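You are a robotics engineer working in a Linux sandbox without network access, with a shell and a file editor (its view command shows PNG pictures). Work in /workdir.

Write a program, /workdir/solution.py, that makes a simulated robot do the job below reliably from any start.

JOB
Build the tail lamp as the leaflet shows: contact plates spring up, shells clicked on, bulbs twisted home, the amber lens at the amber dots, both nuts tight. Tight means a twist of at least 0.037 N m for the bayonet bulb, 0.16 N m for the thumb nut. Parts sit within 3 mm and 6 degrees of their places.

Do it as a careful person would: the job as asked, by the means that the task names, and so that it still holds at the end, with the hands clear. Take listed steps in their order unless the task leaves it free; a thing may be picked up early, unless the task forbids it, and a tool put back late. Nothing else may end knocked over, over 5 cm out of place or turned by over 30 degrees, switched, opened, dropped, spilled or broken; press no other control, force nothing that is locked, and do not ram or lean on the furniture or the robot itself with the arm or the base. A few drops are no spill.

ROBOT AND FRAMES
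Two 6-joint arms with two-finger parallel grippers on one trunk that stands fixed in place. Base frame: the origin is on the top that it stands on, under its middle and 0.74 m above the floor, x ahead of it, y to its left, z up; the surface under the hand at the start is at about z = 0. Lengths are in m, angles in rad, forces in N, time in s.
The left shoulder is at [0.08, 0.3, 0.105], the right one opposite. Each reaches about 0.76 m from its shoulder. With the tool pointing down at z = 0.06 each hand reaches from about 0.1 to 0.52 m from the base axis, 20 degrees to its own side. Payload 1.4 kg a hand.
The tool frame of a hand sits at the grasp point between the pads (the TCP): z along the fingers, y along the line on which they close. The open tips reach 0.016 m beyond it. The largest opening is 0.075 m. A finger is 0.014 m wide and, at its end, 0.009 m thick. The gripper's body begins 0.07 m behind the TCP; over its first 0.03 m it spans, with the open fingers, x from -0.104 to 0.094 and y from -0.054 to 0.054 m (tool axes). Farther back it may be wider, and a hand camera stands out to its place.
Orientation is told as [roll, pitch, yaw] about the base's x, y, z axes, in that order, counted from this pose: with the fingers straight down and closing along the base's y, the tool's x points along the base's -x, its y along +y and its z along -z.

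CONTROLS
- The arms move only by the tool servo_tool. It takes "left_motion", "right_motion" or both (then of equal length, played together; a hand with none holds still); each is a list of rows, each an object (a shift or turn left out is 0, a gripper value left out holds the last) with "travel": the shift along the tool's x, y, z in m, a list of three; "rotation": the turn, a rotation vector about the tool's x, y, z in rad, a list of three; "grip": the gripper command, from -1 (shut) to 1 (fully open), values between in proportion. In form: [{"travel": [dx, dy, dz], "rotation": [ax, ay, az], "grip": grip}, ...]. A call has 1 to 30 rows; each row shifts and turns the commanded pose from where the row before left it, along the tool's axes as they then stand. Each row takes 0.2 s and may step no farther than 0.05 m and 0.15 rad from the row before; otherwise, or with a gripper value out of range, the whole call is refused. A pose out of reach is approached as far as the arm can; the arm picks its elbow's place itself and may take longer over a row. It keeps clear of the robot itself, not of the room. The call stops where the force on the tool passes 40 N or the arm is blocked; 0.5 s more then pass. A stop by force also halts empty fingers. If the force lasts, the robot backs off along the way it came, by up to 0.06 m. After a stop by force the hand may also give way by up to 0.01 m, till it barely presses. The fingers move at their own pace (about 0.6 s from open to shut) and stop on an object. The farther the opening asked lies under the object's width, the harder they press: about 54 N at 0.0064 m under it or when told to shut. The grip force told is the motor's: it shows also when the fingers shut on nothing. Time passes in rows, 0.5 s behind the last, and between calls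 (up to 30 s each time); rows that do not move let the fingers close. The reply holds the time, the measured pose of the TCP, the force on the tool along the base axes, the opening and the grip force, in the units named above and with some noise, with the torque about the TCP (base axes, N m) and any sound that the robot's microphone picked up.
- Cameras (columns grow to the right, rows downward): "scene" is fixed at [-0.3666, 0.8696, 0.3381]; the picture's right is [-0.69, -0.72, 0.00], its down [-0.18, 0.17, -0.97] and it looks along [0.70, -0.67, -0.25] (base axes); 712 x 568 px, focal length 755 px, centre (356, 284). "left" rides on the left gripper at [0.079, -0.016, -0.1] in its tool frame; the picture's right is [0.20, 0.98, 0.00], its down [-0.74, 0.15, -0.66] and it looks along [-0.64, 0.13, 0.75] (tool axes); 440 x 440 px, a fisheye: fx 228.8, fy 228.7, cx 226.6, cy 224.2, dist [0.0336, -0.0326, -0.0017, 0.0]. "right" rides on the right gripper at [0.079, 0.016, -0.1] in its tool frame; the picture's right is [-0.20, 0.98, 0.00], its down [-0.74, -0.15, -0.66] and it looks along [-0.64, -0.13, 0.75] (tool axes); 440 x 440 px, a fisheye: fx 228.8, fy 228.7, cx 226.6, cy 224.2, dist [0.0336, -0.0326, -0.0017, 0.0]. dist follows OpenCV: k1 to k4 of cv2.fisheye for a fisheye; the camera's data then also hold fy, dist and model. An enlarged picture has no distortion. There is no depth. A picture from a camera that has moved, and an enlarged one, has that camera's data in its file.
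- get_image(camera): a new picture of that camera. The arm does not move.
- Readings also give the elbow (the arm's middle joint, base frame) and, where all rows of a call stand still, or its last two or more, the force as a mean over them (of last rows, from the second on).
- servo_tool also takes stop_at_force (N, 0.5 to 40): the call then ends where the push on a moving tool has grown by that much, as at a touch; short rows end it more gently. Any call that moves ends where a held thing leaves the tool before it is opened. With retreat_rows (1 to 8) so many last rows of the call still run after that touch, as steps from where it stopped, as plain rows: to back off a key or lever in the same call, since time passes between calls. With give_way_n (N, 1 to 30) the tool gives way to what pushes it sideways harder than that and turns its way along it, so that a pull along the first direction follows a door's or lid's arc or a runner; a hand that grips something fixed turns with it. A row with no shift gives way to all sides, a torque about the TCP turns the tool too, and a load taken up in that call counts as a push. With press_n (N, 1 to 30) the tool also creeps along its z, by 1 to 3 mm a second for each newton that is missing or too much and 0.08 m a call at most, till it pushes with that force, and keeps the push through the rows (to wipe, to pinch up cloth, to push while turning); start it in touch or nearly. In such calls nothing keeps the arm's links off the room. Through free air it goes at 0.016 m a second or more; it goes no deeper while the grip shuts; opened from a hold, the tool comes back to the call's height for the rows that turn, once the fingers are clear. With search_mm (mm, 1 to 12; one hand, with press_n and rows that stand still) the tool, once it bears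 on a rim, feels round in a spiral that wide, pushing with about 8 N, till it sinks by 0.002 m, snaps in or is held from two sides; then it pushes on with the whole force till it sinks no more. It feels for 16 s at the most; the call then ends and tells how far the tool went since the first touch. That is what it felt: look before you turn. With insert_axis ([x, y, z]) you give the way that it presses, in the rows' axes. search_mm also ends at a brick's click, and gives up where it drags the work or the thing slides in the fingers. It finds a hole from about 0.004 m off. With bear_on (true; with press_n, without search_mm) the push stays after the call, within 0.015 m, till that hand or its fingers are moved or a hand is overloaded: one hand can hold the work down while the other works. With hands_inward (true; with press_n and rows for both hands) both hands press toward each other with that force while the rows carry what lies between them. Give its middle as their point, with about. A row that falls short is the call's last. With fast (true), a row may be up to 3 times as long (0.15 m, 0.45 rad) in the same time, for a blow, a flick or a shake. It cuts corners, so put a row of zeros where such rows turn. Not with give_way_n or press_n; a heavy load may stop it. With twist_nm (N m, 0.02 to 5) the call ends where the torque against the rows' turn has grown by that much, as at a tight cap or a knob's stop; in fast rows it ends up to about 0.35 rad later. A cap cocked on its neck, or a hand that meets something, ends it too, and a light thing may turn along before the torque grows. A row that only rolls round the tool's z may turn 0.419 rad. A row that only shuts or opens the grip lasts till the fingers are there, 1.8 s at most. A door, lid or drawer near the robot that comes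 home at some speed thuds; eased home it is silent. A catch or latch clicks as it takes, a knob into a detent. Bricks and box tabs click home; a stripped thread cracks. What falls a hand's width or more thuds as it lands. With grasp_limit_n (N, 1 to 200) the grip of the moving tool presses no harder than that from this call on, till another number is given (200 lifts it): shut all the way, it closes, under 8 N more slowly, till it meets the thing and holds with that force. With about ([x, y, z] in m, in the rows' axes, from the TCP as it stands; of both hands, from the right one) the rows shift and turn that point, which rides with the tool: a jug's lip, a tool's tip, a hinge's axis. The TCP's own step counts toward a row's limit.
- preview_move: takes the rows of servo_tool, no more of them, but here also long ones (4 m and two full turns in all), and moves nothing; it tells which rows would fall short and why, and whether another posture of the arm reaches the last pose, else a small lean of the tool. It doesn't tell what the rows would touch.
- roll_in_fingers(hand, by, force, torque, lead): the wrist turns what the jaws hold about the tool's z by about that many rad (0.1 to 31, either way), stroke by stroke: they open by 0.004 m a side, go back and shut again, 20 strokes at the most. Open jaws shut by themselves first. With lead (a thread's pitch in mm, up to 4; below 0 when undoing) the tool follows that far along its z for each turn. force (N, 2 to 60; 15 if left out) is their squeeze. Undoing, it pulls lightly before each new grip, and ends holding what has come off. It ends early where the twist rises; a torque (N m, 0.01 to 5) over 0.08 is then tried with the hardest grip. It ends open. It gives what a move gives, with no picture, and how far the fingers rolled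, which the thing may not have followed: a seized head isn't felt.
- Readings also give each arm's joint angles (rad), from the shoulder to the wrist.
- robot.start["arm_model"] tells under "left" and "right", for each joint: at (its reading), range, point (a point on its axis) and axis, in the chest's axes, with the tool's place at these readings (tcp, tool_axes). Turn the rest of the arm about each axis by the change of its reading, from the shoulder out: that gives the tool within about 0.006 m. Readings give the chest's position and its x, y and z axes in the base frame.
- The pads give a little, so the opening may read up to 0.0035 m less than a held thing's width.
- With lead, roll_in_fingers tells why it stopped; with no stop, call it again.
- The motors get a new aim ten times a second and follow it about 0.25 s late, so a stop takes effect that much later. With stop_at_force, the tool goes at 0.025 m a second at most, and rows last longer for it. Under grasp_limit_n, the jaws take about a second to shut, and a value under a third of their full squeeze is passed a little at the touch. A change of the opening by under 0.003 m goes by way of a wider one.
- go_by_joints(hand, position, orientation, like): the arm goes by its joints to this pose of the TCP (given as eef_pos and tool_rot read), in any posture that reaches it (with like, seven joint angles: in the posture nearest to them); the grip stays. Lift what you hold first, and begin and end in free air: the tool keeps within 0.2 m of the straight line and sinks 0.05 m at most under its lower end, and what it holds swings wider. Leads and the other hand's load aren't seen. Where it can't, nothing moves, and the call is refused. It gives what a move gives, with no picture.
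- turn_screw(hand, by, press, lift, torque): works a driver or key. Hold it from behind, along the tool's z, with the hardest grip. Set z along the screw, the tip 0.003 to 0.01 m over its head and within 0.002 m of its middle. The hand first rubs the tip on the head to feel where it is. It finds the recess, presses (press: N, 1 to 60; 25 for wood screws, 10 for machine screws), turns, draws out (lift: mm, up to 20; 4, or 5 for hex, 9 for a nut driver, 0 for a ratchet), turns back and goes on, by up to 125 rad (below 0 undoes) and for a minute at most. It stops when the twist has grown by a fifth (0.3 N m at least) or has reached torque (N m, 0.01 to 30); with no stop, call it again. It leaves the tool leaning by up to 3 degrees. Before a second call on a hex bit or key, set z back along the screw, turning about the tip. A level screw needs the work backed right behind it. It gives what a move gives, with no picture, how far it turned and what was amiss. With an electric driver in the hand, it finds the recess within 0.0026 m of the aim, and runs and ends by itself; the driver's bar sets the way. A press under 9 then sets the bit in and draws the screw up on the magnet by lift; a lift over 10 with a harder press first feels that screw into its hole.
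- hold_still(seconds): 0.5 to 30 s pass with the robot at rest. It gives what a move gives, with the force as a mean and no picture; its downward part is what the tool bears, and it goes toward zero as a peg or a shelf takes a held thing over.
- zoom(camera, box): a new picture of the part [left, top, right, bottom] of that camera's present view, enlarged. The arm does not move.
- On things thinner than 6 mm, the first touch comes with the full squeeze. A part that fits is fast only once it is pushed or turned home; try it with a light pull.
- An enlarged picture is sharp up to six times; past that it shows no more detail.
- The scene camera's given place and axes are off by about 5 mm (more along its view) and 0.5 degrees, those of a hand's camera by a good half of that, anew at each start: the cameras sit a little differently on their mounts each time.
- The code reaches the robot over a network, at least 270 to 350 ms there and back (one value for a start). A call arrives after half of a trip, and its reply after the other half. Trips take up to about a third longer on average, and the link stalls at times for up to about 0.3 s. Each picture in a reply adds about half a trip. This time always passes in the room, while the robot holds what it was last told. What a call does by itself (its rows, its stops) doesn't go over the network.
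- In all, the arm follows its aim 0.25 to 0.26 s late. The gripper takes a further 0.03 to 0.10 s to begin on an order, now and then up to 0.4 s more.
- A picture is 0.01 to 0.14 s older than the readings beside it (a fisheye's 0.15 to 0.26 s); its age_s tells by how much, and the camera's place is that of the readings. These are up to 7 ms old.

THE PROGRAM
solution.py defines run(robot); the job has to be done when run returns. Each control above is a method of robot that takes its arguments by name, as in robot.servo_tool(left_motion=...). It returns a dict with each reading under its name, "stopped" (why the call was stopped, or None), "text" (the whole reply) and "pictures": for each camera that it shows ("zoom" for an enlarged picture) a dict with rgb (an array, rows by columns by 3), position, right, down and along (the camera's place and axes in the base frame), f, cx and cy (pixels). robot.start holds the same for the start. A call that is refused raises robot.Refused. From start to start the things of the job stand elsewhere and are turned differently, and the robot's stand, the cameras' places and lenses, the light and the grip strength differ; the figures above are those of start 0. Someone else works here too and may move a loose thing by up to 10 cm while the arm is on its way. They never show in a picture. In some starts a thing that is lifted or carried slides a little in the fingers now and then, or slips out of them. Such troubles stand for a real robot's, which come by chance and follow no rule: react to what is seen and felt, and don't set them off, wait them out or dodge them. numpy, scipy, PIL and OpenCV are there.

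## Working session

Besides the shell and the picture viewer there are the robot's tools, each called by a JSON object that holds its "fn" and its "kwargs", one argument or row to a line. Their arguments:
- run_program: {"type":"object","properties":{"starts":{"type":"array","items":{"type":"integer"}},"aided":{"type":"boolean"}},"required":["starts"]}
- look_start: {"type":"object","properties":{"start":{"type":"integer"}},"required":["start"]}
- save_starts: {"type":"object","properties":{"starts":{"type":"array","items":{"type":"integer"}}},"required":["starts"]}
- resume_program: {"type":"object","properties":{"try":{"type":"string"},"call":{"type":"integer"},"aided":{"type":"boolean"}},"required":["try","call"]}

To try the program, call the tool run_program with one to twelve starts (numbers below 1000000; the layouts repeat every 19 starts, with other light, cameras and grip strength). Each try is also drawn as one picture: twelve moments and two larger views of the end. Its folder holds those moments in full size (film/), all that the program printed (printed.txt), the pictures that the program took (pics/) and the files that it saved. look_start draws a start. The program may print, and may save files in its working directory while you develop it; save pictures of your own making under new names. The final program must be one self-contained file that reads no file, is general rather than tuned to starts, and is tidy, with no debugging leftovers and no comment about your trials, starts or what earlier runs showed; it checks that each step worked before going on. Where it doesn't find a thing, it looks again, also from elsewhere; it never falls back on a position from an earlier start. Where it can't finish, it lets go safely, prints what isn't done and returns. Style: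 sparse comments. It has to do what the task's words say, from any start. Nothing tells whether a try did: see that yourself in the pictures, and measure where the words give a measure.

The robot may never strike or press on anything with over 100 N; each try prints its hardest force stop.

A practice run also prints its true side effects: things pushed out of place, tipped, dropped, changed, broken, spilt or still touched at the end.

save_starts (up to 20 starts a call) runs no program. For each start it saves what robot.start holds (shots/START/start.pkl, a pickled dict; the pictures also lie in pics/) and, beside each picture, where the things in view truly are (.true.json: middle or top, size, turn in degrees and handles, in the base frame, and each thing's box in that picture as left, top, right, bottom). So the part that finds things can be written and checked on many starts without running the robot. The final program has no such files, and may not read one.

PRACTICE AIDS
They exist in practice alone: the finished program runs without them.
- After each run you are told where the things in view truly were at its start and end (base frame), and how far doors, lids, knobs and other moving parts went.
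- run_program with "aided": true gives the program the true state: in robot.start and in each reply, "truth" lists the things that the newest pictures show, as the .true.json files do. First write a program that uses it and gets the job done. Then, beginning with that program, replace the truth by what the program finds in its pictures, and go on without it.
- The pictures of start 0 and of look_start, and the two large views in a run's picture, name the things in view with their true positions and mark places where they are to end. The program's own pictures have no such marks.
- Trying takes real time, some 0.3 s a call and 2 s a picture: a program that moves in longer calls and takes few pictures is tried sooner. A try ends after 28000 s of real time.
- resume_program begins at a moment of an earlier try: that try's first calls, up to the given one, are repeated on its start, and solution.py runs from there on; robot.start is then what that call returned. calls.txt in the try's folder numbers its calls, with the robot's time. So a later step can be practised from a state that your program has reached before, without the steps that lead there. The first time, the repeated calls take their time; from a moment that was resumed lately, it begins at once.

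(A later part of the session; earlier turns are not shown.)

```bash
cd /workdir && cat src/g_arm.py src/i_cell.py src/l_handle.py
```

```text
# ---------------------------------------------------------------- one arm

class Failed(Exception):
    """A step that did not work out."""


# How far each joint trails its command, and how hard (N/m) the hand resists being pushed up.
FRICTION = np.radians([0.05, 0.17, 0.17, 0.4, 0.48, 0.5])
STIFFNESS = 2300.0


def hull(opening):
    """Points on the fingers, the gripper's body and its camera, in the tool frame."""
    tip = np.array([(7, 0, 16), (7, 9, 16), (-7, 9, 16), (-7, 0, 16)])
    root = np.array([(7, 0, -62), (7, 40, -62), (-45, 24, -62), (-90, 4, -62)])
    finger = np.vstack([tip, np.linspace(tip, root, 7)[1:, 1:].reshape(-1, 3)]) * MM + EY * opening / 2
    side = np.vstack([finger, block((-100, 0, -100), (9, 54, -70)), block((60, 0, -130), (100, 22, -102))])
    return np.vstack([side, side * [1, -1, 1]])


def between(a, b, count):
    step = b.minus(a)
    return [a.moved(step * (i + 1) / count) for i in range(count)]


def read_pose(reply, hand):
    return Pose(Rotation.from_euler("xyz", reply[hand + "_tool_rot"]).as_matrix() @ TOOL_DOWN, reply[hand + "_eef_pos"])


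class Arm:
    """Moves and looks in true coordinates. read and aim are the tool's pose as the motors tell it and are told it;
    lead is how far the aim has lately had to lie beyond the reading."""

    def __init__(self, cell, hand, start):
        self.cell, self.hand, self.belief = cell, hand, cell.belief
        self.link = self.belief.links[hand]
        self.read = self.aim = read_pose(start, hand)
        self.lead = np.zeros(6)
        self.q = self.link.joints(self.read.R, self.read.p)
        self.lens = View(start["pictures"][hand])
        self.held = self.grasp = self.table = None
        self.parked = False
        self.update(start)

    def update(self, reply):
        if self.hand + "_eef_pos" in reply:
            self.opening, self.force = reply[self.hand + "_grip_width"], np.array(reply[self.hand + "_wrist_force"])
            self.torque = np.array(reply[self.hand + "_ft_torque"])
            self.is_at(read_pose(reply, self.hand))

    def is_at(self, read):
        q = self.link.joints(read.R, read.p)
        if np.isfinite(q).all():
            if np.abs(q - self.q).max() > 0.1 * DEG:
                self.belief.forget(self.hand, np.abs(q - self.q))
            self.read, self.q = read, q

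    @property
    def tool(self):
        return self.belief.tool(self.hand, self.q)

    def joints(self, R, p):
        return self.belief.joints(self.hand, R, p)

    def as_read(self, pose):
        q = self.joints(pose.R, pose.p)
        if not np.isfinite(q).all():
            raise Failed("a pose is out of reach")
        return self.link.pose(q)

    def body(self):
        """Points on the gripper and on what it holds, in the tool frame."""
        load = [self.grasp(solid) for solid in self.held.model.solids()] if self.held else []
        return np.vstack([hull(self.opening)] + [points[::3] for points in load])

    # Moving

    def play(self, aims, grip=None, **options):
        """Commands a series of poses as read; tells whether a twist or a search ended the move."""
        rows = []
        for a, b in zip([self.aim] + aims, aims):
            step = a.inv @ b
            parts = [a] + between(a, b, int(max(norm(step.p) / 0.049, norm(unrot(step.R)) / 0.148)) + 1)
            moves = [c.inv @ d for c, d in zip(parts, parts[1:])]
            rows += [{"travel": move.p.round(7).tolist(), "rotation": unrot(move.R).round(7).tolist()} for move in moves]
        if grip is not None:
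            rows[0]["grip"] = float(np.clip(2 * grip / OPENING - 1, -1, 1))
        for i in range(0, len(rows), 30):
            reply = self.cell.call("servo_tool", **{self.hand + "_motion": rows[i:i + 30]}, **options)
            if reply["stopped"] or "out of reach" in reply["text"]:
                self.aim = self.read
                if re.search("twist|torque|it sank|held from two", reply["stopped"] or ""):
                    return True
                raise Failed(f"the {self.hand} hand did not get where it was sent")
        self.aim = aims[-1]
        return False

    def grip(self, opening, **options):
        self.play([self.aim], opening, **options)

    def steer(self, path, grip=None, free=True, **options):
        """Along joint angles from the present ones on, each joint led by as much as its friction holds it back."""
        if not np.isfinite(path).all():
            raise Failed("a pose is out of reach")
        padded = np.vstack([path[0], path, path[-1]])
        way = np.tanh((padded[3:] - padded[:-3]) / (0.08 * DEG))
        aims = [self.link.pose(q).moved(self.lead) for q in path[1:] + FRICTION * way]
        ended = self.play(aims + aims[-1:] * 2, grip, **options)
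        if free:
            most = np.repeat([6 * MM, 2 * DEG], 3)
            self.lead += 0.6 * np.clip(self.link.pose(path[-1]).minus(self.read), -most, most)
        return ended

    def trace(self, poses, **options):
        poses = stack(poses)
        return self.steer(np.vstack([self.q, self.joints(poses.R, poses.p)]), **options)

    def line(self, *goals, step=0.012, **options):
        """Straight from pose to pose."""
        poses = [self.tool]
        for goal in goals:
            change = goal.minus(poses[-1])
            poses += between(poses[-1], goal, int(max(norm(change[:3]) / step, norm(change[3:]) / (8 * step))) + 1)
        self.trace(poses[1:], **options)

    def settle(self, goal, within=0.8 * MM, tries=3):
        """Down to a pose, and down to it anew while the tool ends up beside it."""
        for again in range(tries):
            self.line(*[goal.shifted(EZ * 4 * MM)] * (again > 0), goal, step=3 * MM)
            if norm(goal.minus(self.tool)[:2]) < within:
                return

    def press(self, force, depth=0.0, **options):
        """Creeps straight down, by about depth, till the hand bears on something; tells whether a search found a hold."""
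        down = unit(self.as_read(self.tool.shifted(-EZ * 0.01)).p - self.read.p)
        rows = [self.aim] * (7 + int(depth / 0.003))
        found = self.play(rows, press_n=force, insert_axis=(down @ self.aim.R).tolist(), **options)
        if not found:
            bearing = self.read.p + self.lead[:3] - EZ * (1.5 * MM + force / STIFFNESS)
            sunk = down * (bearing - self.aim.p)[2] / down[2]
            self.aim = Pose(self.aim.R, bearing if "search_mm" in options else self.aim.p + sunk)
        return found

    def relax(self):
        """Takes the push off what the hand touches."""
        self.line(self.tool, free=False)

    def raised(self, pose, height, body):
        """Joints that hold the body above a height over this pose, leaning outward as far as the wrist needs."""
        across = np.cross(EZ, unit(flat(pose.p - self.link.base)))
        R = rot(-across * np.arange(0, 75, 1.5)[:, None] * DEG) @ pose.R
        lowest = (R[:, 2] @ body.T).min(1) + pose.p[2]
        q = self.joints(R, pose.p + EZ * np.maximum(height - lowest, 0)[:, None])
        margin = self.link.margin(q)
        return q[np.argmax(np.minimum(margin, 2 * DEG))]

    def route(self, goal, height, body, drawn_in):
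        def climb(pose):
            lowest = pose(body)[:, 2].min()
            return [self.raised(pose, h, body) for h in np.r_[np.arange(lowest, height, 0.012), height]]
        up, down = climb(self.tool), climb(goal)
        over = np.linspace(up[-1], down[-1], int(np.nan_to_num(np.abs(down[-1] - up[-1]).max()) / (3 * DEG)) + 6)
        share = np.minimum(2 * np.sin(np.linspace(0, np.pi, len(over))), 1)[:, None] * drawn_in
        over[:, 1:4] += share * (np.radians([10, 90, 75]) - over[:, 1:4])
        return np.array(up + [self.raised(self.belief.tool(self.hand, q), height, body) for q in over] + down[::-1])

    def travel(self, goal, grip=None):
        """Up, over and down to a pose, on the lowest way that clears everything."""
        body, room = self.body(), self.cell.room(self.held)
        routes = []
        for height, drawn_in in itertools.product((0.075, 0.1, 0.13, 0.17), (0, 0.8)):
            path = self.route(goal, height, body, drawn_in)
            if np.isfinite(path).all():
                gaps = room.gaps(np.array([self.belief.tool(self.hand, q)(body) for q in path])).min(1)
                gaps = np.minimum(gaps, room.wrist_gaps(self.link, path))
                routes.append((min(gaps.min() - min(gaps[0], gaps[-1], 0.015), -2 * MM), -height, -drawn_in, path))
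                if routes[-1][0] >= -2 * MM:
                    break
        if not routes:
            raise Failed("no way to a pose")
        self.follow(max(routes, key=lambda r: r[:3])[3], grip)

    def follow(self, path, grip=None):
        poses = [self.link.pose(q) for q in path]
        moves = np.array([b.minus(a) for a, b in zip(poses, poses[1:])])
        pace = 0.03 if self.held else 0.04
        rows = np.r_[0, np.cumsum(np.maximum(norm(moves[:, :3]) / pace, norm(moves[:, 3:]) / 0.135) + 1e-6)]
        count = int(rows[-1]) + 3
        marks = np.cumsum(np.minimum(np.minimum(np.arange(count), np.arange(count)[::-1]) + 1, 2))
        at = marks / marks[-1] * rows[-1]
        self.steer(np.vstack([self.q, np.column_stack([np.interp(at, rows, joint) for joint in path.T])]), grip)

    # Looking

    def view(self, picture):
        view = View(picture)
        self.is_at(view.told @ self.belief.mounts[self.hand].inv)
        view.q, view.hand, view.opening = self.q, self.hand, self.opening
        view.pose = self.belief.camera(self.hand, self.q)
        return view

    def look(self):
        return self.view(self.cell.call("get_image", camera=self.hand)["pictures"][self.hand])

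    def zoom(self, points, margin=8 * MM):
        self.lens.pose = self.belief.camera(self.hand, self.q)
        u = self.lens.pixels(points)
        half = max(np.ptp(u, axis=0).max() / 2 + margin * self.lens.scale(points.mean(0)), self.lens.size[0] / 12)
        half = min(half, self.lens.size.min() / 2)
        middle = np.clip((u.min(0) + u.max(0)) / 2, half, self.lens.size - half)
        box = np.round(np.r_[middle - half, middle + half]).astype(int).tolist()
        return self.view(self.cell.call("zoom", camera=self.hand, box=box)["pictures"]["zoom"])

    def unblocked(self, view, but=None):
        """A view from where the camera is now believed to be, without the gripper and the things other than but."""
        tool = self.belief.tool(self.hand, view.q)
        view.pose = tool @ self.belief.mount(self.hand)
        solids = [tool(solid) for solid in Fingers(view.opening).solids()]
        for thing in self.cell.things:
            pose = tool @ self.grasp if thing is self.held else thing.pose
            nearer = but is None or norm(pose.p - view.pose.p) < norm(but.pose.p - view.pose.p) - 0.02
            if thing.sure and thing is not but and nearer:
                solids += [pose(solid) for solid in thing.model.solids()]
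        return view.behind(solids)

    def calibrate(self, view, model, thing, least):
        """Fits a thing whose pose follows from the filter's state, and lets the filter learn from it."""
        H = self.belief.slopes(self.hand, view.q, thing)
        pose, doubt = thing(self.belief.x), self.belief.doubt(H)
        sigma = np.sqrt(np.diag(doubt))
        fit = locate(view, model, pose, np.linalg.inv(doubt), np.clip(3.5 * sigma[:3].max(), 4 * MM, 0.07),
                     2 * sigma[2], min(2.5 * sigma[5], 10 * DEG))
        good = fit.share > 0.55 and fit.count > least
        if good:
            self.belief.absorb(H, fit.pose.minus(pose), fit.info)
        return good

    def sight_lamp(self, view=None, least=25):
        return self.calibrate(self.unblocked(view or self.look()), LAMP, self.belief.lamp, least)

    def sight_fingers(self, view):
        view.pose = self.belief.camera(self.hand, view.q)
        return self.calibrate(view, Fingers(view.opening), lambda x: self.belief.tool(self.hand, view.q, x), 70)


# ---------------------------------------------------------------- the robot and its table

GROUND = np.dstack([Room.CORNER + np.dstack(np.meshgrid(*map(np.arange, Room.SHAPE[::-1]))) * Room.CELL, np.zeros(Room.SHAPE)])


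class Cell:
    def __init__(self, robot):
        start = robot.start
        links = {hand: Linkage(start["arm_model"][hand], np.array(start["chest position"])) for hand in HANDS}
        mounts = {hand: read_pose(start, hand).inv @ View(start["pictures"][hand]).told for hand in HANDS}
        self.robot, self.belief, self.things, self.sounds = robot, Calibration(links, mounts), [], []
        self.arms = [Arm(self, hand, start) for hand in HANDS]
        self.fixtures, self.bare = np.zeros(Room.SHAPE, np.float32), np.zeros(Room.SHAPE, bool)
        self.robot_parts = [spokes(16) * 0.065 + EZ * 0.04, spokes(16) * 0.04 + EZ]
        for link in links.values():
            self.robot_parts += [link.base + spokes(16) * 0.055 + EZ * 0.16, link.base + block((-36, -100, 0), (36, 100, 22))]

    def call(self, name, **arguments):
        try:
            reply = getattr(self.robot, name)(**arguments)
        except self.robot.Refused as refusal:
            raise Failed(f"a call was refused: {refusal}") from refusal
        self.sounds += re.findall(r"\b(snap|pop|crack)\b", " ".join(re.findall(r"heard: (.*)", reply["text"])))
        for arm in self.arms:
            arm.update(reply)
        return reply

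    def span(self):
        """The range of y that the arms keep to: their own places and the work round the jig."""
        return min(self.belief.lamp().p[1] - 0.62, -0.45), max(self.belief.lamp().p[1] + 0.65, 0.45)

    def room(self, without=None):
        heights, lamp = self.fixtures.copy(), self.belief.lamp()
        if without is not None:
            heights[Room.under(without.middle + spokes(12) * min(without.model.radius + 6 * MM, 0.04)) & (heights < 0.02)] = 0
        low, high = self.span()
        heights[(GROUND[..., 1] < low) | (GROUND[..., 1] > high + 0.1)] = 1
        solids = [lamp(block((-52, -165, 0), (52, 165, 8))), lamp(block((-29, -140, 0), (29, 140, 15.5)))]
        solids += [lamp(block((-3, y - 3, 0), (3, y + 3, 37))) for y in STUDS]
        for thing in self.things:
            if thing is not without:
                solids += [thing.pose(solid) for solid in thing.model.solids()]
        for corners in solids + self.robot_parts:
            Room.add(heights, corners)
        return Room(heights)

    def seat(self, kind, y):
        return self.belief.lamp() @ Pose(p=[0, y * MM, kind.fitting.rest])

    def spots(self, room, thing):
        """Free places on the table where a part can be put down, spread out from it to the lamp and beyond."""
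        if thing.kind is FRAME:
            return np.zeros((0, 3))
        free = np.minimum(cv2.distanceTransform(np.uint8(self.bare), cv2.DIST_L2, 5) * Room.CELL, room.field[0])
        reach = np.min([norm(GROUND - arm.link.base) for arm in self.arms], 0)
        worth = np.minimum(free - thing.model.radius, 0.045) * (reach > 0.19) * (reach < 0.5) * (GROUND[..., 0] > 0.12)
        worth -= 0.03 * np.minimum(norm(GROUND - thing.middle), norm(GROUND - self.belief.lamp().p)) * (worth > 0)
        spots = []
        while worth.max() > 0.012 and len(spots) < (40 if thing.upright else 14):
            spots.append(GROUND.reshape(-1, 3)[worth.argmax()])
            worth[norm(GROUND - spots[-1]) < (0.04 if thing.upright else 0.08)] = 0
        return np.array(spots).reshape(-1, 3)

    def viewpoint(self, target, distance, used=()):
        """An arm and a pose with a clear view of a point, from another side than the camera places used."""
        room, choices = self.room(), []
        for arm in self.arms:
            out = unit(flat(target - arm.link.base))
            tools, costs = [], []
            for turn, lean, ahead in itertools.product(range(-105, 106, 35), range(-20, 61, 10), (0.0, 0.4)):
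                R = rot(EZ * np.arctan2(out[1], out[0])) @ rot(-EY * lean * DEG) @ rot(EZ * turn * DEG) @ TOOL_DOWN
                tool = Pose(R, target - R @ unit([0.2 - ahead, 0, 1]) * distance)
                sight = target - tool(self.belief.mounts[arm.hand].p)
                repeat = sum(4 * np.exp(-(angle(sight, target - place) / 0.5) ** 2) for place in used)
                tools.append(tool)
                costs.append(((angle(sight, -EZ) - 0.55) / 0.3) ** 2 + (turn / 90) ** 2 + ahead + repeat
                             + 100 * max(0.08 - tool.p[2], 0) + 3 * norm(flat(target - arm.link.base)) + 0.3 * arm.parked)
            costs = costs + strain(arm, room, stack(tools), OPENING, 0)
            choices.append((costs.min(), arm, tools[np.argmin(costs)]))
        cost, arm, tool = min(choices, key=lambda choice: choice[0])
        if np.isinf(cost):
            raise Failed("a place cannot be looked at")
        return arm, tool

    def park(self, arm):
        """Folds an arm up, swung as far from the other one as there is room."""
        side, (low, high) = np.sign(arm.link.base[1]), self.span()
        room = min(arm.link.base[1] - low if side < 0 else high - arm.link.base[1], 0.4)
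        swing = np.arcsin(np.clip((room - 0.1) / 0.3, 0, 0.95))
        arm.travel(self.belief.tool(arm.hand, np.r_[side * swing, np.radians([-10, 99, 90, 0, 0])]), OPENING)
        arm.parked = True

    def engage(self, arm):
        """Makes way for an arm."""
        for other in self.arms:
            if other is not arm and not other.parked:
                self.park(other)
        arm.parked = False




# ---------------------------------------------------------------- handling parts

def above(arm, tool, height):
    """The pose over a tool pose at which the hand and its load are at a height."""
    return arm.belief.tool(arm.hand, arm.raised(tool, height, arm.body()))


def holds(arm, width):
    return arm.held is not None and abs(arm.opening + 1.5 * MM - width) < 4 * MM


def take(cell, thing, move):
    arm, name = move.arm, thing.kind.name
    cell.engage(arm)
    thing.tried.append((arm.hand, (thing.pose @ move.hold).R))
    arm.travel(above(arm, thing.pose @ move.hold, thing.top + 0.015), move.opening)
    if not sight_thing(arm, thing, 15 * MM):
        raise Failed(f"the {name} is not where it was")
    tool = thing.pose @ move.hold
    up = unit(EZ - tool.R[:, 1] * tool.R[2, 1])
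    arm.line(tool.shifted(up * (10 * MM + max(thing.top - tool(EZ * 0.016)[2] - 0.015, 0))), step=8 * MM)
    if not sight_thing(arm, thing, 5 * MM):
        raise Failed(f"the {name} is not where it was")
    tool = thing.pose @ move.hold
    arm.line(tool.shifted(up * 5 * MM), tool, step=5 * MM)
    if norm(tool.minus(arm.tool)[:3]) > 1.5 * MM:
        arm.line(tool)
    arm.grip(0, grasp_limit_n=thing.kind.squeeze)
    arm.held, arm.grasp = thing, move.hold.inv
    if holds(arm, move.grasp.width):
        arm.line(arm.tool.shifted(EZ * 0.022), step=6 * MM)
        if sight_held(arm) and norm((arm.grasp @ move.hold).p) < 9 * MM:
            thing.tried = []
            return
        arm.line(tool.shifted(EZ * 2 * MM), step=6 * MM, free=False)
    arm.held, thing.pose = None, tool @ move.hold.inv
    raise Failed(f"the fingers missed the {name}")


def let_go(arm, thing):
    """Opens the hand a little and lifts it clear of a thing."""
    arm.held = None
    arm.grip(min(arm.opening + 14 * MM, OPENING))
    arm.line(above(arm, arm.tool, thing.top + 0.012), step=8 * MM)


def put_down(arm, goal):
    thing = arm.held
    arm.travel(goal.shifted(EZ * 0.02) @ arm.grasp.inv)
    sight_held(arm, known=True)
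    arm.line(goal.shifted(EZ * 6 * MM) @ arm.grasp.inv, step=5 * MM)
    arm.press(3, 9 * MM)
    arm.relax()
    thing.pose, thing.sure = arm.tool @ arm.grasp, False
    let_go(arm, thing)


def free_place(cell, arm):
    """Where the held thing is most easily put down as it is held, if anywhere."""
    thing, room = arm.held, cell.room(arm.held)
    spots = cell.spots(room, thing)
    if len(spots):
        goals = stack([Pose(p=spot) for spot in spots])[:, None] @ turns(12) @ resting(thing.model, thing.pose.R)
        costs = strain(arm, room, goals @ arm.grasp.inv, arm.opening + 14 * MM, 0.02) + 5 * norm(goals.p - thing.pose.p)
        if np.isfinite(costs.min()):
            return goals[np.unravel_index(np.argmin(costs), costs.shape)]
    return None


def recover(cell, thing, move, origin):
    """After a mishap: leaves the hand empty and clear, and the thing to be looked at anew."""
    arm, thing.sure = move.arm, False
    for back in (False, True):
        if holds(arm, move.grasp.width) and (thing.kind is not CONTACT or sight_held(arm)):
            thing.pose = arm.tool @ arm.grasp
            with contextlib.suppress(Failed):
                return put_down(arm, origin if back else free_place(cell, arm) or origin)
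    if arm.held:
        thing.pose = Pose(p=flat(arm.tool(arm.grasp.p))) if thing.kind is not FRAME else arm.tool @ arm.grasp
        if holds(arm, move.grasp.width) and thing.kind is not CONTACT:
            arm.press(3, 0.06)
    let_go(arm, thing)
```

{"fn": "run_program", "kwargs": {
  "starts": [3,6,7,12,13,9,0,8,18,17,10,4],
  "aided": true
}}

```text
start 3: the program ran to its end; ended at 731 s after 292 calls; force stops 1, the hardest at 44 N; side effects: none; picture: runs/026_start3/film.png
truly, at the start (base frame, m): bulb contact plate middle [0.2, 0.523, 0.007], turned -173.0 degrees; bulb contact plate middle [0.217, 0.458, 0.007], turned 63.0 degrees; bulb contact plate middle [0.198, 0.335, 0.007], turned 51.0 degrees; amber lens middle [0.357, 0.307, 0.031], turned -72.0 degrees; red lens middle [0.37, 0.517, 0.031], turned 145.0 degrees; white lens middle [0.416, 0.413, 0.031], turned -25.0 degrees; bezel middle [0.39, -0.119, 0.017], turned -90.0 degrees; socket shell middle [0.256, 0.533, 0.017], turned 166.0 degrees; bayonet bulb middle [0.171, -0.016, 0.019], turned -160.0 degrees; socket shell middle [0.281, 0.452, 0.017], turned 13.0 degrees; bayonet bulb middle [0.294, -0.079, 0.019], turned -100.0 degrees; socket shell middle [0.307, 0.393, 0.017], turned 91.0 degrees; bayonet bulb middle [0.256, -0.239, 0.019], turned -145.0 degrees; thumb nut middle [0.25, -0.077, 0.008], turned -94.0 degrees; thumb nut middle [0.278, -0.124, 0.008], turned 49.0 degrees; taped shell carton middle [0.555, -0.37, 0.043], turned -95.0 degrees
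truly, at the end (base frame, m): bulb contact plate middle [0.198, 0.335, 0.007], turned 51.0 degrees; amber lens middle [0.287, 0.216, 0.054], turned -95.0 degrees; red lens middle [0.278, 0.151, 0.053], turned 4.0 degrees; white lens middle [0.269, 0.085, 0.051], turned -152.0 degrees; bezel middle [0.275, 0.152, 0.032], turned -98.0 degrees; socket shell middle [0.256, 0.533, 0.017], turned 166.0 degrees; bayonet bulb middle [0.171, -0.016, 0.019], turned -160.0 degrees; socket shell middle [0.281, 0.452, 0.017], turned 13.0 degrees; bayonet bulb middle [0.294, -0.079, 0.019], turned -100.0 degrees; socket shell middle [0.307, 0.393, 0.017], turned 91.0 degrees; bayonet bulb middle [0.256, -0.239, 0.019], turned -145.0 degrees; thumb nut middle [0.294, 0.275, 0.05], turned 53.0 degrees; thumb nut middle [0.278, -0.124, 0.008], turned 49.0 degrees; tail lamp back middle [0.275, 0.152, 0.029], turned -98.0 degrees; bulb block middle [0.16, -0.125, 0.009], turned -90.0 degrees; plate board middle [0.16, 0.44, 0.009], turned -90.0 degrees

start 6: the program ran to its end; ended at 1063 s after 401 calls; force stops 0; side effects: none; picture: runs/026_start6/film.png
truly, at the start (base frame, m): bulb contact plate middle [0.122, 0.55, 0.007], turned -87.0 degrees; bulb contact plate middle [0.123, 0.464, 0.007], turned 7.0 degrees; bulb contact plate middle [0.144, 0.397, 0.007], turned 163.0 degrees; amber lens middle [0.424, 0.316, 0.031], turned -81.0 degrees; red lens middle [0.334, 0.694, 0.031], turned 61.0 degrees; white lens middle [0.421, 0.489, 0.031], turned 13.0 degrees; bezel middle [0.41, -0.123, 0.017], turned -77.0 degrees; socket shell middle [0.31, 0.617, 0.017], turned -95.0 degrees; bayonet bulb middle [0.25, 0.076, 0.019], turned 139.0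 degrees; socket shell middle [0.338, 0.533, 0.017], turned 96.0 degrees; bayonet bulb middle [0.144, -0.033, 0.019], turned 159.0 degrees; socket shell middle [0.343, 0.427, 0.017], turned -136.0 degrees; bayonet bulb middle [0.099, 0.048, 0.019], turned 17.0 degrees; thumb nut middle [0.284, -0.013, 0.008], turned -36.0 degrees; thumb nut middle [0.278, -0.107, 0.008], turned 84.0 degrees; bezel rest middle [0.41, -0.123, 0.007], turned -77.0 degrees
truly, at the end (base frame, m): bulb contact plate middle [0.122, 0.55, 0.007], turned -87.0 degrees; bulb contact plate middle [0.123, 0.464, 0.007], turned 7.0 degrees; amber lens middle [0.31, 0.267, 0.047], turned -57.0 degrees; red lens middle [0.31, 0.201, 0.047], turned -56.0 degrees; white lens middle [0.31, 0.134, 0.047], turned 169.0 degrees; bezel middle [0.31, 0.201, 0.026], turned -90.0 degrees; socket shell middle [0.31, 0.617, 0.017], turned -95.0 degrees; bayonet bulb middle [0.25, 0.076, 0.019], turned 139.0 degrees; bayonet bulb middle [0.144, -0.033, 0.019], turned 159.0 degrees; bayonet bulb middle [0.099, 0.048, 0.019], turned 17.0 degrees; thumb nut middle [0.284, -0.013, 0.008], turned -36.0 degrees; thumb nut middle [0.278, -0.107, 0.008], turned 84.0 degrees; bulb block middle [0.21, -0.075, 0.009], turned -90.0 degrees; bezel rest middle [0.436, -0.119, 0.007], turned -79.0 degrees; tail lamp back middle [0.31, 0.201, 0.022], turned -90.0 degrees; leaflet middle [0.587, 0.215, 0.133], turned -89.0 degrees

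start 7: the program ran to its end; ended at 473 s after 183 calls; force stops 0; side effects: stock lenses was pushed out of place; stock lenses is still touched; picture: runs/026_start7/film.png
truly, at the start (base frame, m): bulb contact plate middle [0.154, 0.078, 0.007], turned 48.0 degrees; bulb contact plate middle [0.121, 0.012, 0.007], turned 180.0 degrees; bulb contact plate middle [0.244, -0.102, 0.007], turned 58.0 degrees; amber lens middle [0.424, -0.147, 0.031], turned 82.0 degrees; red lens middle [0.394, 0.161, 0.031], turned -75.0 degrees; white lens middle [0.533, 0.024, 0.031], turned 95.0 degrees; bezel middle [0.42, -0.577, 0.017], turned -96.0 degrees; socket shell middle [0.283, 0.168, 0.017], turned 138.0 degrees; bayonet bulb middle [0.332, -0.492, 0.019], turned -159.0 degrees; socket shell middle [0.385, 0.035, 0.017], turned -154.0 degrees; bayonet bulb middle [0.154, -0.45, 0.019], turned -70.0 degrees; socket shell middle [0.364, -0.034, 0.017], turned 75.0 degrees; bayonet bulb middle [0.116, -0.59, 0.019], turned 114.0 degrees; thumb nut middle [0.203, -0.401, 0.008], turned 132.0 degrees; thumb nut middle [0.34, -0.588, 0.008], turned 30.0 degrees; bulb block middle [0.21, -0.525, 0.009], turned -90.0 degrees
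truly, at the end (base frame, m): bulb contact plate middle [0.154, 0.078, 0.007], turned 48.0 degrees; bulb contact plate middle [0.121, 0.012, 0.007], turned 180.0 degrees; bulb contact plate middle [0.244, -0.102, 0.007], turned 58.0 degrees; amber lens middle [0.311, -0.184, 0.047], turned 114.0 degrees; red lens middle [0.311, -0.25, 0.047], turned -73.0 degrees; white lens middle [0.515, 0.198, 0.031], turned 129.0 degrees; bezel middle [0.42, -0.577, 0.017], turned -96.0 degrees; bayonet bulb middle [0.332, -0.492, 0.019], turned -159.0 degrees; socket shell middle [0.385, 0.035, 0.017], turned -154.0 degrees; bayonet bulb middle [0.154, -0.45, 0.019], turned -70.0 degrees; socket shell middle [0.364, -0.034, 0.017], turned 75.0 degrees; bayonet bulb middle [0.116, -0.59, 0.019], turned 114.0 degrees; thumb nut middle [0.203, -0.401, 0.008], turned 132.0 degrees; thumb nut middle [0.34, -0.588, 0.008], turned 30.0 degrees; bulb block middle [0.21, -0.525, 0.009], turned -90.0 degrees; taped lens carton middle [0.599, 0.328, 0.065], turned -104.0 degrees

start 12: the program ran to its end; ended at 887 s after 328 calls; force stops 0; side effects: none; picture: runs/026_start12/film.png
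truly, at the start (base frame, m): bulb contact plate middle [0.31, 0.156, 0.007], turned -74.0 degrees; bulb contact plate middle [0.204, 0.115, 0.007], turned -71.0 degrees; bulb contact plate middle [0.247, -0.059, 0.007], turned 132.0 degrees; amber lens middle [0.478, -0.062, 0.031], turned 63.0 degrees; red lens middle [0.491, 0.249, 0.031], turned 111.0 degrees; white lens middle [0.459, 0.03, 0.031], turned -15.0 degrees; bezel middle [0.493, -0.535, 0.017], turned -90.0 degrees; socket shell middle [0.372, 0.262, 0.017], turned 43.0 degrees; bayonet bulb middle [0.224, -0.294, 0.019], turned -67.0 degrees; socket shell middle [0.372, 0.146, 0.017], turned 67.0 degrees; bayonet bulb middle [0.236, -0.445, 0.024], turned 94.0 degrees; socket shell middle [0.378, 0.035, 0.017], turned 118.0 degrees; bayonet bulb middle [0.076, -0.471, 0.019], turned 151.0 degrees; thumb nut middle [0.404, -0.409, 0.008], turned -3.0 degrees; thumb nut middle [0.313, -0.481, 0.008], turned -180.0 degrees; tail lamp back middle [0.36, -0.2, 0.022], turned -90.0 degrees
truly, at the end (base frame, m): bulb contact plate middle [0.31, 0.156, 0.007], turned -74.0 degrees; bulb contact plate middle [0.204, 0.115, 0.007], turned -71.0 degrees; bulb contact plate middle [0.247, -0.059, 0.007], turned 132.0 degrees; amber lens middle [0.36, -0.135, 0.047], turned 78.0 degrees; red lens middle [0.36, -0.201, 0.047], turned 20.0 degrees; white lens middle [0.358, -0.266, 0.049], turned -57.0 degrees; bezel middle [0.359, -0.201, 0.049], turned 90.0 degrees; socket shell middle [0.372, 0.262, 0.017], turned 43.0 degrees; bayonet bulb middle [0.224, -0.294, 0.019], turned -67.0 degrees; socket shell middle [0.372, 0.146, 0.017], turned 67.0 degrees; bayonet bulb middle [0.236, -0.445, 0.024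], turned 94.0 degrees; socket shell middle [0.378, 0.035, 0.017], turned 118.0 degrees; bayonet bulb middle [0.076, -0.471, 0.019], turned 151.0 degrees; thumb nut middle [0.404, -0.409, 0.008], turned -3.0 degrees; thumb nut middle [0.313, -0.481, 0.008], turned -180.0 degrees; tail lamp back middle [0.36, -0.2, 0.022], turned -90.0 degrees

start 13: the program ran to its end; ended at 718 s after 253 calls; force stops 0; side effects: none; picture: runs/026_start13/film.png
truly, at the start (base frame, m): bulb contact plate middle [0.167, 0.046, 0.007], turned 2.0 degrees; bulb contact plate middle [0.186, 0.003, 0.007], turned -86.0 degrees; bulb contact plate middle [0.195, -0.076, 0.007], turned 170.0 degrees; amber lens middle [0.458, -0.097, 0.031], turned -1.0 degrees; red lens middle [0.446, 0.08, 0.031], turned 173.0 degrees; white lens middle [0.55, 0.007, 0.031], turned 58.0 degrees; bezel middle [0.431, -0.652, 0.017], turned -89.0 degrees; socket shell middle [0.408, -0.018, 0.017], turned 12.0 degrees; bayonet bulb middle [0.277, -0.527, 0.019], turned 169.0 degrees; socket shell middle [0.215, -0.176, 0.017], turned 66.0 degrees; bayonet bulb middle [0.172, -0.442, 0.024], turned 114.0 degrees; socket shell middle [0.215, -0.281, 0.017], turned 0.0 degrees; bayonet bulb middle [0.211, -0.663, 0.019], turned -58.0 degrees; thumb nut middle [0.33, -0.512, 0.008], turned -160.0 degrees; thumb nut middle [0.283, -0.631, 0.008], turned -77.0 degrees; tail lamp back middle [0.36, -0.3, 0.022], turned -90.0 degrees
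truly, at the end (base frame, m): bulb contact plate middle [0.167, 0.046, 0.007], turned 2.0 degrees; bulb contact plate middle [0.186, 0.003, 0.007], turned -86.0 degrees; bulb contact plate middle [0.195, -0.076, 0.007], turned 170.0 degrees; amber lens middle [0.237, -0.387, 0.031], turned 1.0 degrees; red lens middle [0.446, 0.08, 0.031], turned 173.0 degrees; white lens middle [0.55, 0.007, 0.031], turned 58.0 degrees; bezel middle [0.431, -0.652, 0.017], turned -89.0 degrees; socket shell middle [0.408, -0.018, 0.017], turned 12.0 degrees; bayonet bulb middle [0.277, -0.527, 0.019], turned 169.0 degrees; socket shell middle [0.215, -0.176, 0.017], turned 66.0 degrees; bayonet bulb middle [0.172, -0.442, 0.024], turned 114.0 degrees; socket shell middle [0.215, -0.281, 0.017], turned 0.0 degrees; bayonet bulb middle [0.211, -0.663, 0.019], turned -58.0 degrees; thumb nut middle [0.33, -0.512, 0.008], turned -160.0 degrees; thumb nut middle [0.283, -0.631, 0.008], turned -77.0 degrees; bulb block middle [0.172, -0.442, 0.009], turned -66.0 degrees

start 9: the program ran to its end; ended at 1690 s after 635 calls; force stops 2, the hardest at 44 N; side effects: stock lenses was pushed out of place; picture: runs/026_start9/film.png
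truly, at the start (base frame, m): bulb contact plate middle [0.129, 0.181, 0.012], turned 23.0 degrees; bulb contact plate middle [0.21, 0.212, 0.007], turned 45.0 degrees; bulb contact plate middle [0.159, 0.018, 0.012], turned 70.0 degrees; amber lens middle [0.392, 0.191, 0.031], turned -174.0 degrees; red lens middle [0.476, 0.328, 0.031], turned -81.0 degrees; white lens middle [0.394, 0.282, 0.031], turned 122.0 degrees; bezel middle [0.465, -0.411, 0.017], turned -75.0 degrees; socket shell middle [0.221, 0.38, 0.017], turned 165.0 degrees; socket shell middle [0.273, 0.196, 0.017], turned -151.0 degrees; bayonet bulb middle [0.144, -0.401, 0.019], turned -25.0 degrees; socket shell middle [0.237, 0.083, 0.017], turned 104.0 degrees; bayonet bulb middle [0.33, -0.401, 0.019], turned 166.0 degrees; thumb nut middle [0.263, -0.256, 0.008], turned 92.0 degrees; thumb nut middle [0.354, -0.496, 0.008], turned 30.0 degrees; bezel rest middle [0.465, -0.411, 0.007], turned -75.0 degrees; bulb block middle [0.26, -0.375, 0.009], turned -90.0 degrees
truly, at the end (base frame, m): bulb contact plate middle [0.129, 0.181, 0.012], turned 23.0 degrees; bulb contact plate middle [0.21, 0.212, 0.007], turned 45.0 degrees; bulb contact plate middle [0.159, 0.019, 0.012], turned 71.0 degrees; amber lens middle [0.175, -0.051, 0.024], turned -107.0 degrees; red lens middle [0.422, -0.139, 0.029], turned -147.0 degrees; white lens middle [0.642, -0.505, 0.024], turned -72.0 degrees; bezel middle [0.359, -0.093, 0.029], turned 90.0 degrees; socket shell middle [0.221, 0.38, 0.017], turned 165.0 degrees; bayonet bulb middle [0.203, -0.287, 0.019], turned -71.0 degrees; socket shell middle [0.273, 0.196, 0.017], turned -151.0 degrees; bayonet bulb middle [0.144, -0.401, 0.019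], turned -25.0 degrees; socket shell middle [0.237, 0.083, 0.017], turned 104.0 degrees; bayonet bulb middle [0.33, -0.401, 0.019], turned 166.0 degrees; thumb nut middle [0.238, 0.0, 0.008], turned 89.0 degrees; thumb nut middle [0.354, -0.496, 0.008], turned 30.0 degrees; plate board middle [0.154, 0.101, 0.009], turned -80.0 degrees

start 0: the program ran to its end; ended at 380 s after 105 calls; force stops 0; side effects: none; picture: runs/026_start0/film.png
truly, at the start (base frame, m): bulb contact plate middle [0.184, 0.472, 0.007], turned -44.0 degrees; bulb contact plate middle [0.248, 0.349, 0.005], turned -129.0 degrees; bulb contact plate middle [0.294, 0.288, 0.007], turned -5.0 degrees; amber lens middle [0.454, 0.332, 0.031], turned -6.0 degrees; red lens middle [0.483, 0.508, 0.031], turned -117.0 degrees; white lens middle [0.429, 0.416, 0.031], turned 76.0 degrees; bezel middle [0.477, -0.223, 0.017], turned -88.0 degrees; socket shell middle [0.278, 0.412, 0.017], turned 23.0 degrees; bayonet bulb middle [0.167, -0.104, 0.019], turned -55.0 degrees; socket shell middle [0.343, 0.442, 0.017], turned -81.0 degrees; bayonet bulb middle [0.128, -0.18, 0.019], turned -162.0 degrees; socket shell middle [0.476, 0.184, 0.017], turned 81.0 degrees; bayonet bulb middle [0.302, -0.2, 0.019], turned -12.0 degrees; thumb nut middle [0.365, -0.101, 0.008], turned 166.0 degrees; thumb nut middle [0.394, -0.252, 0.008], turned 85.0 degrees; bezel rest middle [0.477, -0.223, 0.007], turned -88.0 degrees
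truly, at the end (base frame, m): bulb contact plate middle [0.184, 0.472, 0.007], turned -44.0 degrees; bulb contact plate middle [0.248, 0.349, 0.005], turned -129.0 degrees; bulb contact plate middle [0.36, 0.034, 0.027], turned 31.0 degrees; amber lens middle [0.454, 0.332, 0.031], turned -6.0 degrees; red lens middle [0.483, 0.508, 0.031], turned -117.0 degrees; white lens middle [0.429, 0.416, 0.031], turned 76.0 degrees; bezel middle [0.477, -0.223, 0.017], turned -88.0 degrees; socket shell middle [0.278, 0.412, 0.017], turned 23.0 degrees; bayonet bulb middle [0.167, -0.104, 0.019], turned -55.0 degrees; socket shell middle [0.343, 0.442, 0.017], turned -81.0 degrees; bayonet bulb middle [0.128, -0.18, 0.019], turned -162.0 degrees; socket shell middle [0.476, 0.184, 0.017], turned 81.0 degrees; bayonet bulb middle [0.302, -0.2, 0.019], turned -12.0 degrees; thumb nut middle [0.365, -0.101, 0.008], turned 166.0 degrees; thumb nut middle [0.394, -0.252, 0.008], turned 85.0 degrees; plate board middle [0.184, 0.359, 0.009], turned -65.0 degrees

start 8: the program ran to its end; ended at 743 s after 338 calls; force stops 0; side effects: none; picture: runs/026_start8/film.png
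truly, at the start (base frame, m): bulb contact plate middle [0.253, 0.395, 0.008], turned 66.0 degrees; bulb contact plate middle [0.193, 0.299, 0.007], turned -34.0 degrees; bulb contact plate middle [0.28, 0.182, 0.007], turned 26.0 degrees; amber lens middle [0.437, 0.219, 0.031], turned 136.0 degrees; red lens middle [0.465, 0.417, 0.031], turned -100.0 degrees; white lens middle [0.44, 0.339, 0.031], turned 105.0 degrees; bezel middle [0.486, -0.251, 0.017], turned -88.0 degrees; socket shell middle [0.353, 0.353, 0.017], turned 82.0 degrees; bayonet bulb middle [0.223, -0.144, 0.019], turned -94.0 degrees; socket shell middle [0.216, 0.147, 0.017], turned 60.0 degrees; bayonet bulb middle [0.339, -0.217, 0.019], turned 16.0 degrees; socket shell middle [0.34, 0.252, 0.017], turned 49.0 degrees; bayonet bulb middle [0.222, -0.447, 0.019], turned -34.0 degrees; thumb nut middle [0.383, -0.331, 0.008], turned -19.0 degrees; thumb nut middle [0.378, -0.265, 0.008], turned -159.0 degrees; bezel rest middle [0.486, -0.251, 0.007], turned -88.0 degrees
truly, at the end (base frame, m): bulb contact plate middle [0.36, 0.001, 0.027], turned -60.0 degrees; bulb contact plate middle [0.36, -0.066, 0.027], turned 150.0 degrees; amber lens middle [0.437, 0.219, 0.031], turned 136.0 degrees; red lens middle [0.465, 0.417, 0.031], turned -100.0 degrees; white lens middle [0.44, 0.339, 0.031], turned 105.0 degrees; bezel middle [0.486, -0.251, 0.017], turned -88.0 degrees; socket shell middle [0.36, 0.067, 0.033], turned 66.0 degrees; bayonet bulb middle [0.36, 0.067, 0.053], turned 98.0 degrees; socket shell middle [0.36, -0.065, 0.033], turned 15.0 degrees; bayonet bulb middle [0.36, 0.001, 0.053], turned -55.0 degrees; socket shell middle [0.36, 0.001, 0.033], turned 18.0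 degrees; bayonet bulb middle [0.36, -0.065, 0.053], turned 83.0 degrees; thumb nut middle [0.383, -0.331, 0.008], turned -19.0 degrees; thumb nut middle [0.378, -0.265, 0.008], turned -159.0 degrees; tail lamp back middle [0.36, 0.001, 0.022], turned -90.0 degrees; plate board middle [0.262, 0.292, 0.009], turned -100.0 degrees

start 18: the program ran to its end; ended at 795 s after 358 calls; force stops 0; side effects: none; picture: runs/026_start18/film.png
truly, at the start (base frame, m): bulb contact plate middle [0.314, 0.176, 0.007], turned 18.0 degrees; bulb contact plate middle [0.186, 0.119, 0.007], turned -69.0 degrees; bulb contact plate middle [0.258, -0.098, 0.013], turned -170.0 degrees; amber lens middle [0.464, 0.025, 0.031], turned 69.0 degrees; red lens middle [0.488, 0.193, 0.031], turned 175.0 degrees; white lens middle [0.423, 0.108, 0.031], turned 75.0 degrees; bezel middle [0.485, -0.495, 0.017], turned -90.0 degrees; socket shell middle [0.377, 0.215, 0.017], turned 96.0 degrees; bayonet bulb middle [0.174, -0.341, 0.019], turned -46.0 degrees; socket shell middle [0.333, 0.095, 0.017], turned 78.0 degrees; bayonet bulb middle [0.215, -0.328, 0.019], turned 97.0 degrees; socket shell middle [0.466, -0.063, 0.017], turned 99.0 degrees; bayonet bulb middle [0.126, -0.538, 0.019], turned 84.0 degrees; thumb nut middle [0.354, -0.472, 0.008], turned 17.0 degrees; thumb nut middle [0.407, -0.485, 0.008], turned 20.0 degrees; bulb block middle [0.26, -0.475, 0.009], turned -90.0 degrees
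truly, at the end (base frame, m): bulb contact plate middle [0.36, -0.266, 0.027], turned 89.0 degrees; amber lens middle [0.556, 0.055, 0.031], turned 66.0 degrees; red lens middle [0.488, 0.193, 0.031], turned 175.0 degrees; white lens middle [0.423, 0.108, 0.031], turned 75.0 degrees; bezel middle [0.485, -0.495, 0.017], turned -90.0 degrees; socket shell middle [0.36, -0.134, 0.033], turned 49.0 degrees; bayonet bulb middle [0.36, -0.2, 0.053], turned 150.0 degrees; socket shell middle [0.36, -0.2, 0.033], turned -59.0 degrees; bayonet bulb middle [0.36, -0.134, 0.053], turned 112.0 degrees; socket shell middle [0.36, -0.266, 0.033], turned 8.0 degrees; bayonet bulb middle [0.36, -0.266, 0.053], turned -162.0 degrees; thumb nut middle [0.354, -0.472, 0.008], turned 17.0 degrees; thumb nut middle [0.407, -0.485, 0.008], turned 20.0 degrees; tail lamp back middle [0.36, -0.2, 0.022], turned -90.0 degrees; bulb block middle [0.26, -0.475, 0.009], turned -90.0 degrees; bezel rest middle [0.485, -0.495, 0.007], turned -90.0 degrees

start 17: the program ran to its end; ended at 875 s after 395 calls; force stops 0; side effects: none; picture: runs/026_start17/film.png
truly, at the start (base frame, m): bulb contact plate middle [0.156, 0.516, 0.007], turned -115.0 degrees; bulb contact plate middle [0.15, 0.454, 0.007], turned -29.0 degrees; bulb contact plate middle [0.172, 0.321, 0.007], turned 140.0 degrees; amber lens middle [0.404, 0.351, 0.031], turned -149.0 degrees; red lens middle [0.463, 0.621, 0.031], turned -110.0 degrees; white lens middle [0.41, 0.456, 0.031], turned 75.0 degrees; bezel middle [0.418, -0.094, 0.017], turned -93.0 degrees; socket shell middle [0.386, 0.548, 0.017], turned 74.0 degrees; bayonet bulb middle [0.248, -0.042, 0.009], turned -44.0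 degrees; socket shell middle [0.3, 0.485, 0.017], turned 17.0 degrees; bayonet bulb middle [0.067, 0.054, 0.019], turned 155.0 degrees; socket shell middle [0.441, 0.224, 0.017], turned -161.0 degrees; bayonet bulb middle [0.212, -0.234, 0.019], turned -165.0 degrees; thumb nut middle [0.333, -0.06, 0.008], turned 170.0 degrees; thumb nut middle [0.317, -0.192, 0.008], turned 172.0 degrees; plate board middle [0.21, 0.44, 0.009], turned -90.0 degrees
truly, at the end (base frame, m): bulb contact plate middle [0.31, 0.084, 0.027], turned 149.0 degrees; amber lens middle [0.404, 0.351, 0.031], turned -149.0 degrees; red lens middle [0.463, 0.621, 0.031], turned -110.0 degrees; white lens middle [0.41, 0.456, 0.031], turned 75.0 degrees; bezel middle [0.418, -0.094, 0.017], turned -93.0 degrees; socket shell middle [0.31, 0.216, 0.033], turned -2.0 degrees; bayonet bulb middle [0.31, 0.216, 0.053], turned -127.0 degrees; socket shell middle [0.31, 0.15, 0.033], turned -63.0 degrees; bayonet bulb middle [0.31, 0.15, 0.053], turned -87.0 degrees; socket shell middle [0.31, 0.084, 0.033], turned 123.0 degrees; bayonet bulb middle [0.31, 0.084, 0.053], turned -146.0 degrees; thumb nut middle [0.333, -0.06, 0.008], turned 170.0 degrees; thumb nut middle [0.317, -0.192, 0.008], turned 172.0 degrees; tail lamp back middle [0.31, 0.15, 0.022], turned -90.0 degrees; bezel rest middle [0.418, -0.094, 0.007], turned -93.0 degrees; bulb block middle [0.21, -0.129, 0.009], turned -92.0 degrees

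start 10: the program ran to its end; ended at 166 s after 66 calls; force stops 0; side effects: none; picture: runs/026_start10/film.png
truly, at the start (base frame, m): bulb contact plate middle [0.218, 0.486, 0.007], turned -141.0 degrees; bulb contact plate middle [0.193, 0.389, 0.012], turned 158.0 degrees; bulb contact plate middle [0.133, 0.267, 0.017], turned -66.0 degrees; amber lens middle [0.473, 0.27, 0.031], turned 59.0 degrees; red lens middle [0.474, 0.567, 0.031], turned 97.0 degrees; white lens middle [0.575, 0.405, 0.031], turned -66.0 degrees; bezel middle [0.434, -0.237, 0.017], turned -100.0 degrees; socket shell middle [0.243, 0.382, 0.017], turned -98.0 degrees; bayonet bulb middle [0.19, 0.02, 0.019], turned -152.0 degrees; socket shell middle [0.332, 0.463, 0.017], turned 31.0 degrees; bayonet bulb middle [0.189, -0.129, 0.019], turned -172.0 degrees; socket shell middle [0.363, 0.335, 0.017], turned -72.0 degrees; bayonet bulb middle [0.303, -0.275, 0.019], turned -149.0 degrees; thumb nut middle [0.235, -0.064, 0.008], turned -119.0 degrees; thumb nut middle [0.312, -0.183, 0.008], turned 19.0 degrees; bezel rest middle [0.434, -0.237, 0.007], turned -100.0 degrees
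truly, at the end (base frame, m): bulb contact plate middle [0.218, 0.486, 0.007], turned -141.0 degrees; bulb contact plate middle [0.193, 0.389, 0.012], turned 158.0 degrees; bulb contact plate middle [0.133, 0.267, 0.017], turned -66.0 degrees; amber lens middle [0.473, 0.27, 0.031], turned 59.0 degrees; red lens middle [0.474, 0.567, 0.031], turned 97.0 degrees; white lens middle [0.575, 0.405, 0.031], turned -66.0 degrees; bezel middle [0.434, -0.237, 0.017], turned -100.0 degrees; socket shell middle [0.243, 0.382, 0.017], turned -98.0 degrees; bayonet bulb middle [0.19, 0.02, 0.019], turned -152.0 degrees; socket shell middle [0.332, 0.463, 0.017], turned 31.0 degrees; bayonet bulb middle [0.189, -0.129, 0.019], turned -172.0 degrees; socket shell middle [0.363, 0.335, 0.017], turned -72.0 degrees; bayonet bulb middle [0.303, -0.275, 0.019], turned -149.0 degrees; thumb nut middle [0.235, -0.064, 0.008], turned -119.0 degrees; thumb nut middle [0.312, -0.183, 0.008], turned 19.0 degrees; plate board middle [0.153, 0.336, 0.009], turned -97.0 degrees

start 4: the program ran to its end; ended at 1277 s after 531 calls; force stops 0; side effects: none; picture: runs/026_start4/film.png
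truly, at the start (base frame, m): bulb contact plate middle [0.194, 0.548, 0.021], turned 135.0 degrees; bulb contact plate middle [0.123, 0.532, 0.007], turned -55.0 degrees; bulb contact plate middle [0.214, 0.399, 0.007], turned 65.0 degrees; amber lens middle [0.389, 0.494, 0.031], turned 57.0 degrees; red lens middle [0.441, 0.659, 0.031], turned -91.0 degrees; white lens middle [0.526, 0.503, 0.031], turned -170.0 degrees; bezel middle [0.434, -0.07, 0.017], turned -92.0 degrees; socket shell middle [0.118, 0.648, 0.017], turned 129.0 degrees; bayonet bulb middle [0.117, 0.124, 0.019], turned -7.0 degrees; socket shell middle [0.278, 0.568, 0.017], turned -152.0 degrees; bayonet bulb middle [0.21, -0.025, 0.024], turned 90.0 degrees; socket shell middle [0.398, 0.391, 0.017], turned 2.0 degrees; bayonet bulb middle [0.124, 0.029, 0.019], turned 172.0 degrees; thumb nut middle [0.423, 0.105, 0.008], turned 151.0 degrees; thumb nut middle [0.314, -0.086, 0.008], turned 43.0 degrees; plate board middle [0.193, 0.519, 0.009], turned -91.0 degrees
truly, at the end (base frame, m): bulb contact plate middle [0.31, 0.183, 0.027], turned 66.0 degrees; amber lens middle [0.389, 0.494, 0.031], turned 57.0 degrees; red lens middle [0.441, 0.659, 0.031], turned -91.0 degrees; white lens middle [0.526, 0.503, 0.031], turned -170.0 degrees; bezel middle [0.434, -0.07, 0.017], turned -92.0 degrees; socket shell middle [0.309, 0.315, 0.033], turned 83.0 degrees; bayonet bulb middle [0.309, 0.315, 0.053], turned 94.0 degrees; socket shell middle [0.309, 0.249, 0.033], turned -52.0 degrees; bayonet bulb middle [0.309, 0.183, 0.053], turned 51.0 degrees; socket shell middle [0.309, 0.183, 0.033], turned -30.0 degrees; bayonet bulb middle [0.309, 0.249, 0.054], turned -53.0 degrees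; thumb nut middle [0.423, 0.105, 0.008], turned 151.0 degrees; thumb nut middle [0.314, -0.086, 0.008], turned 43.0 degrees; tail lamp back middle [0.309, 0.249, 0.022], turned -90.0 degrees; bulb block middle [0.21, -0.027, 0.009], turned -90.0 degrees; leaflet middle [0.597, 0.214, 0.133], turned -89.0 degrees
```

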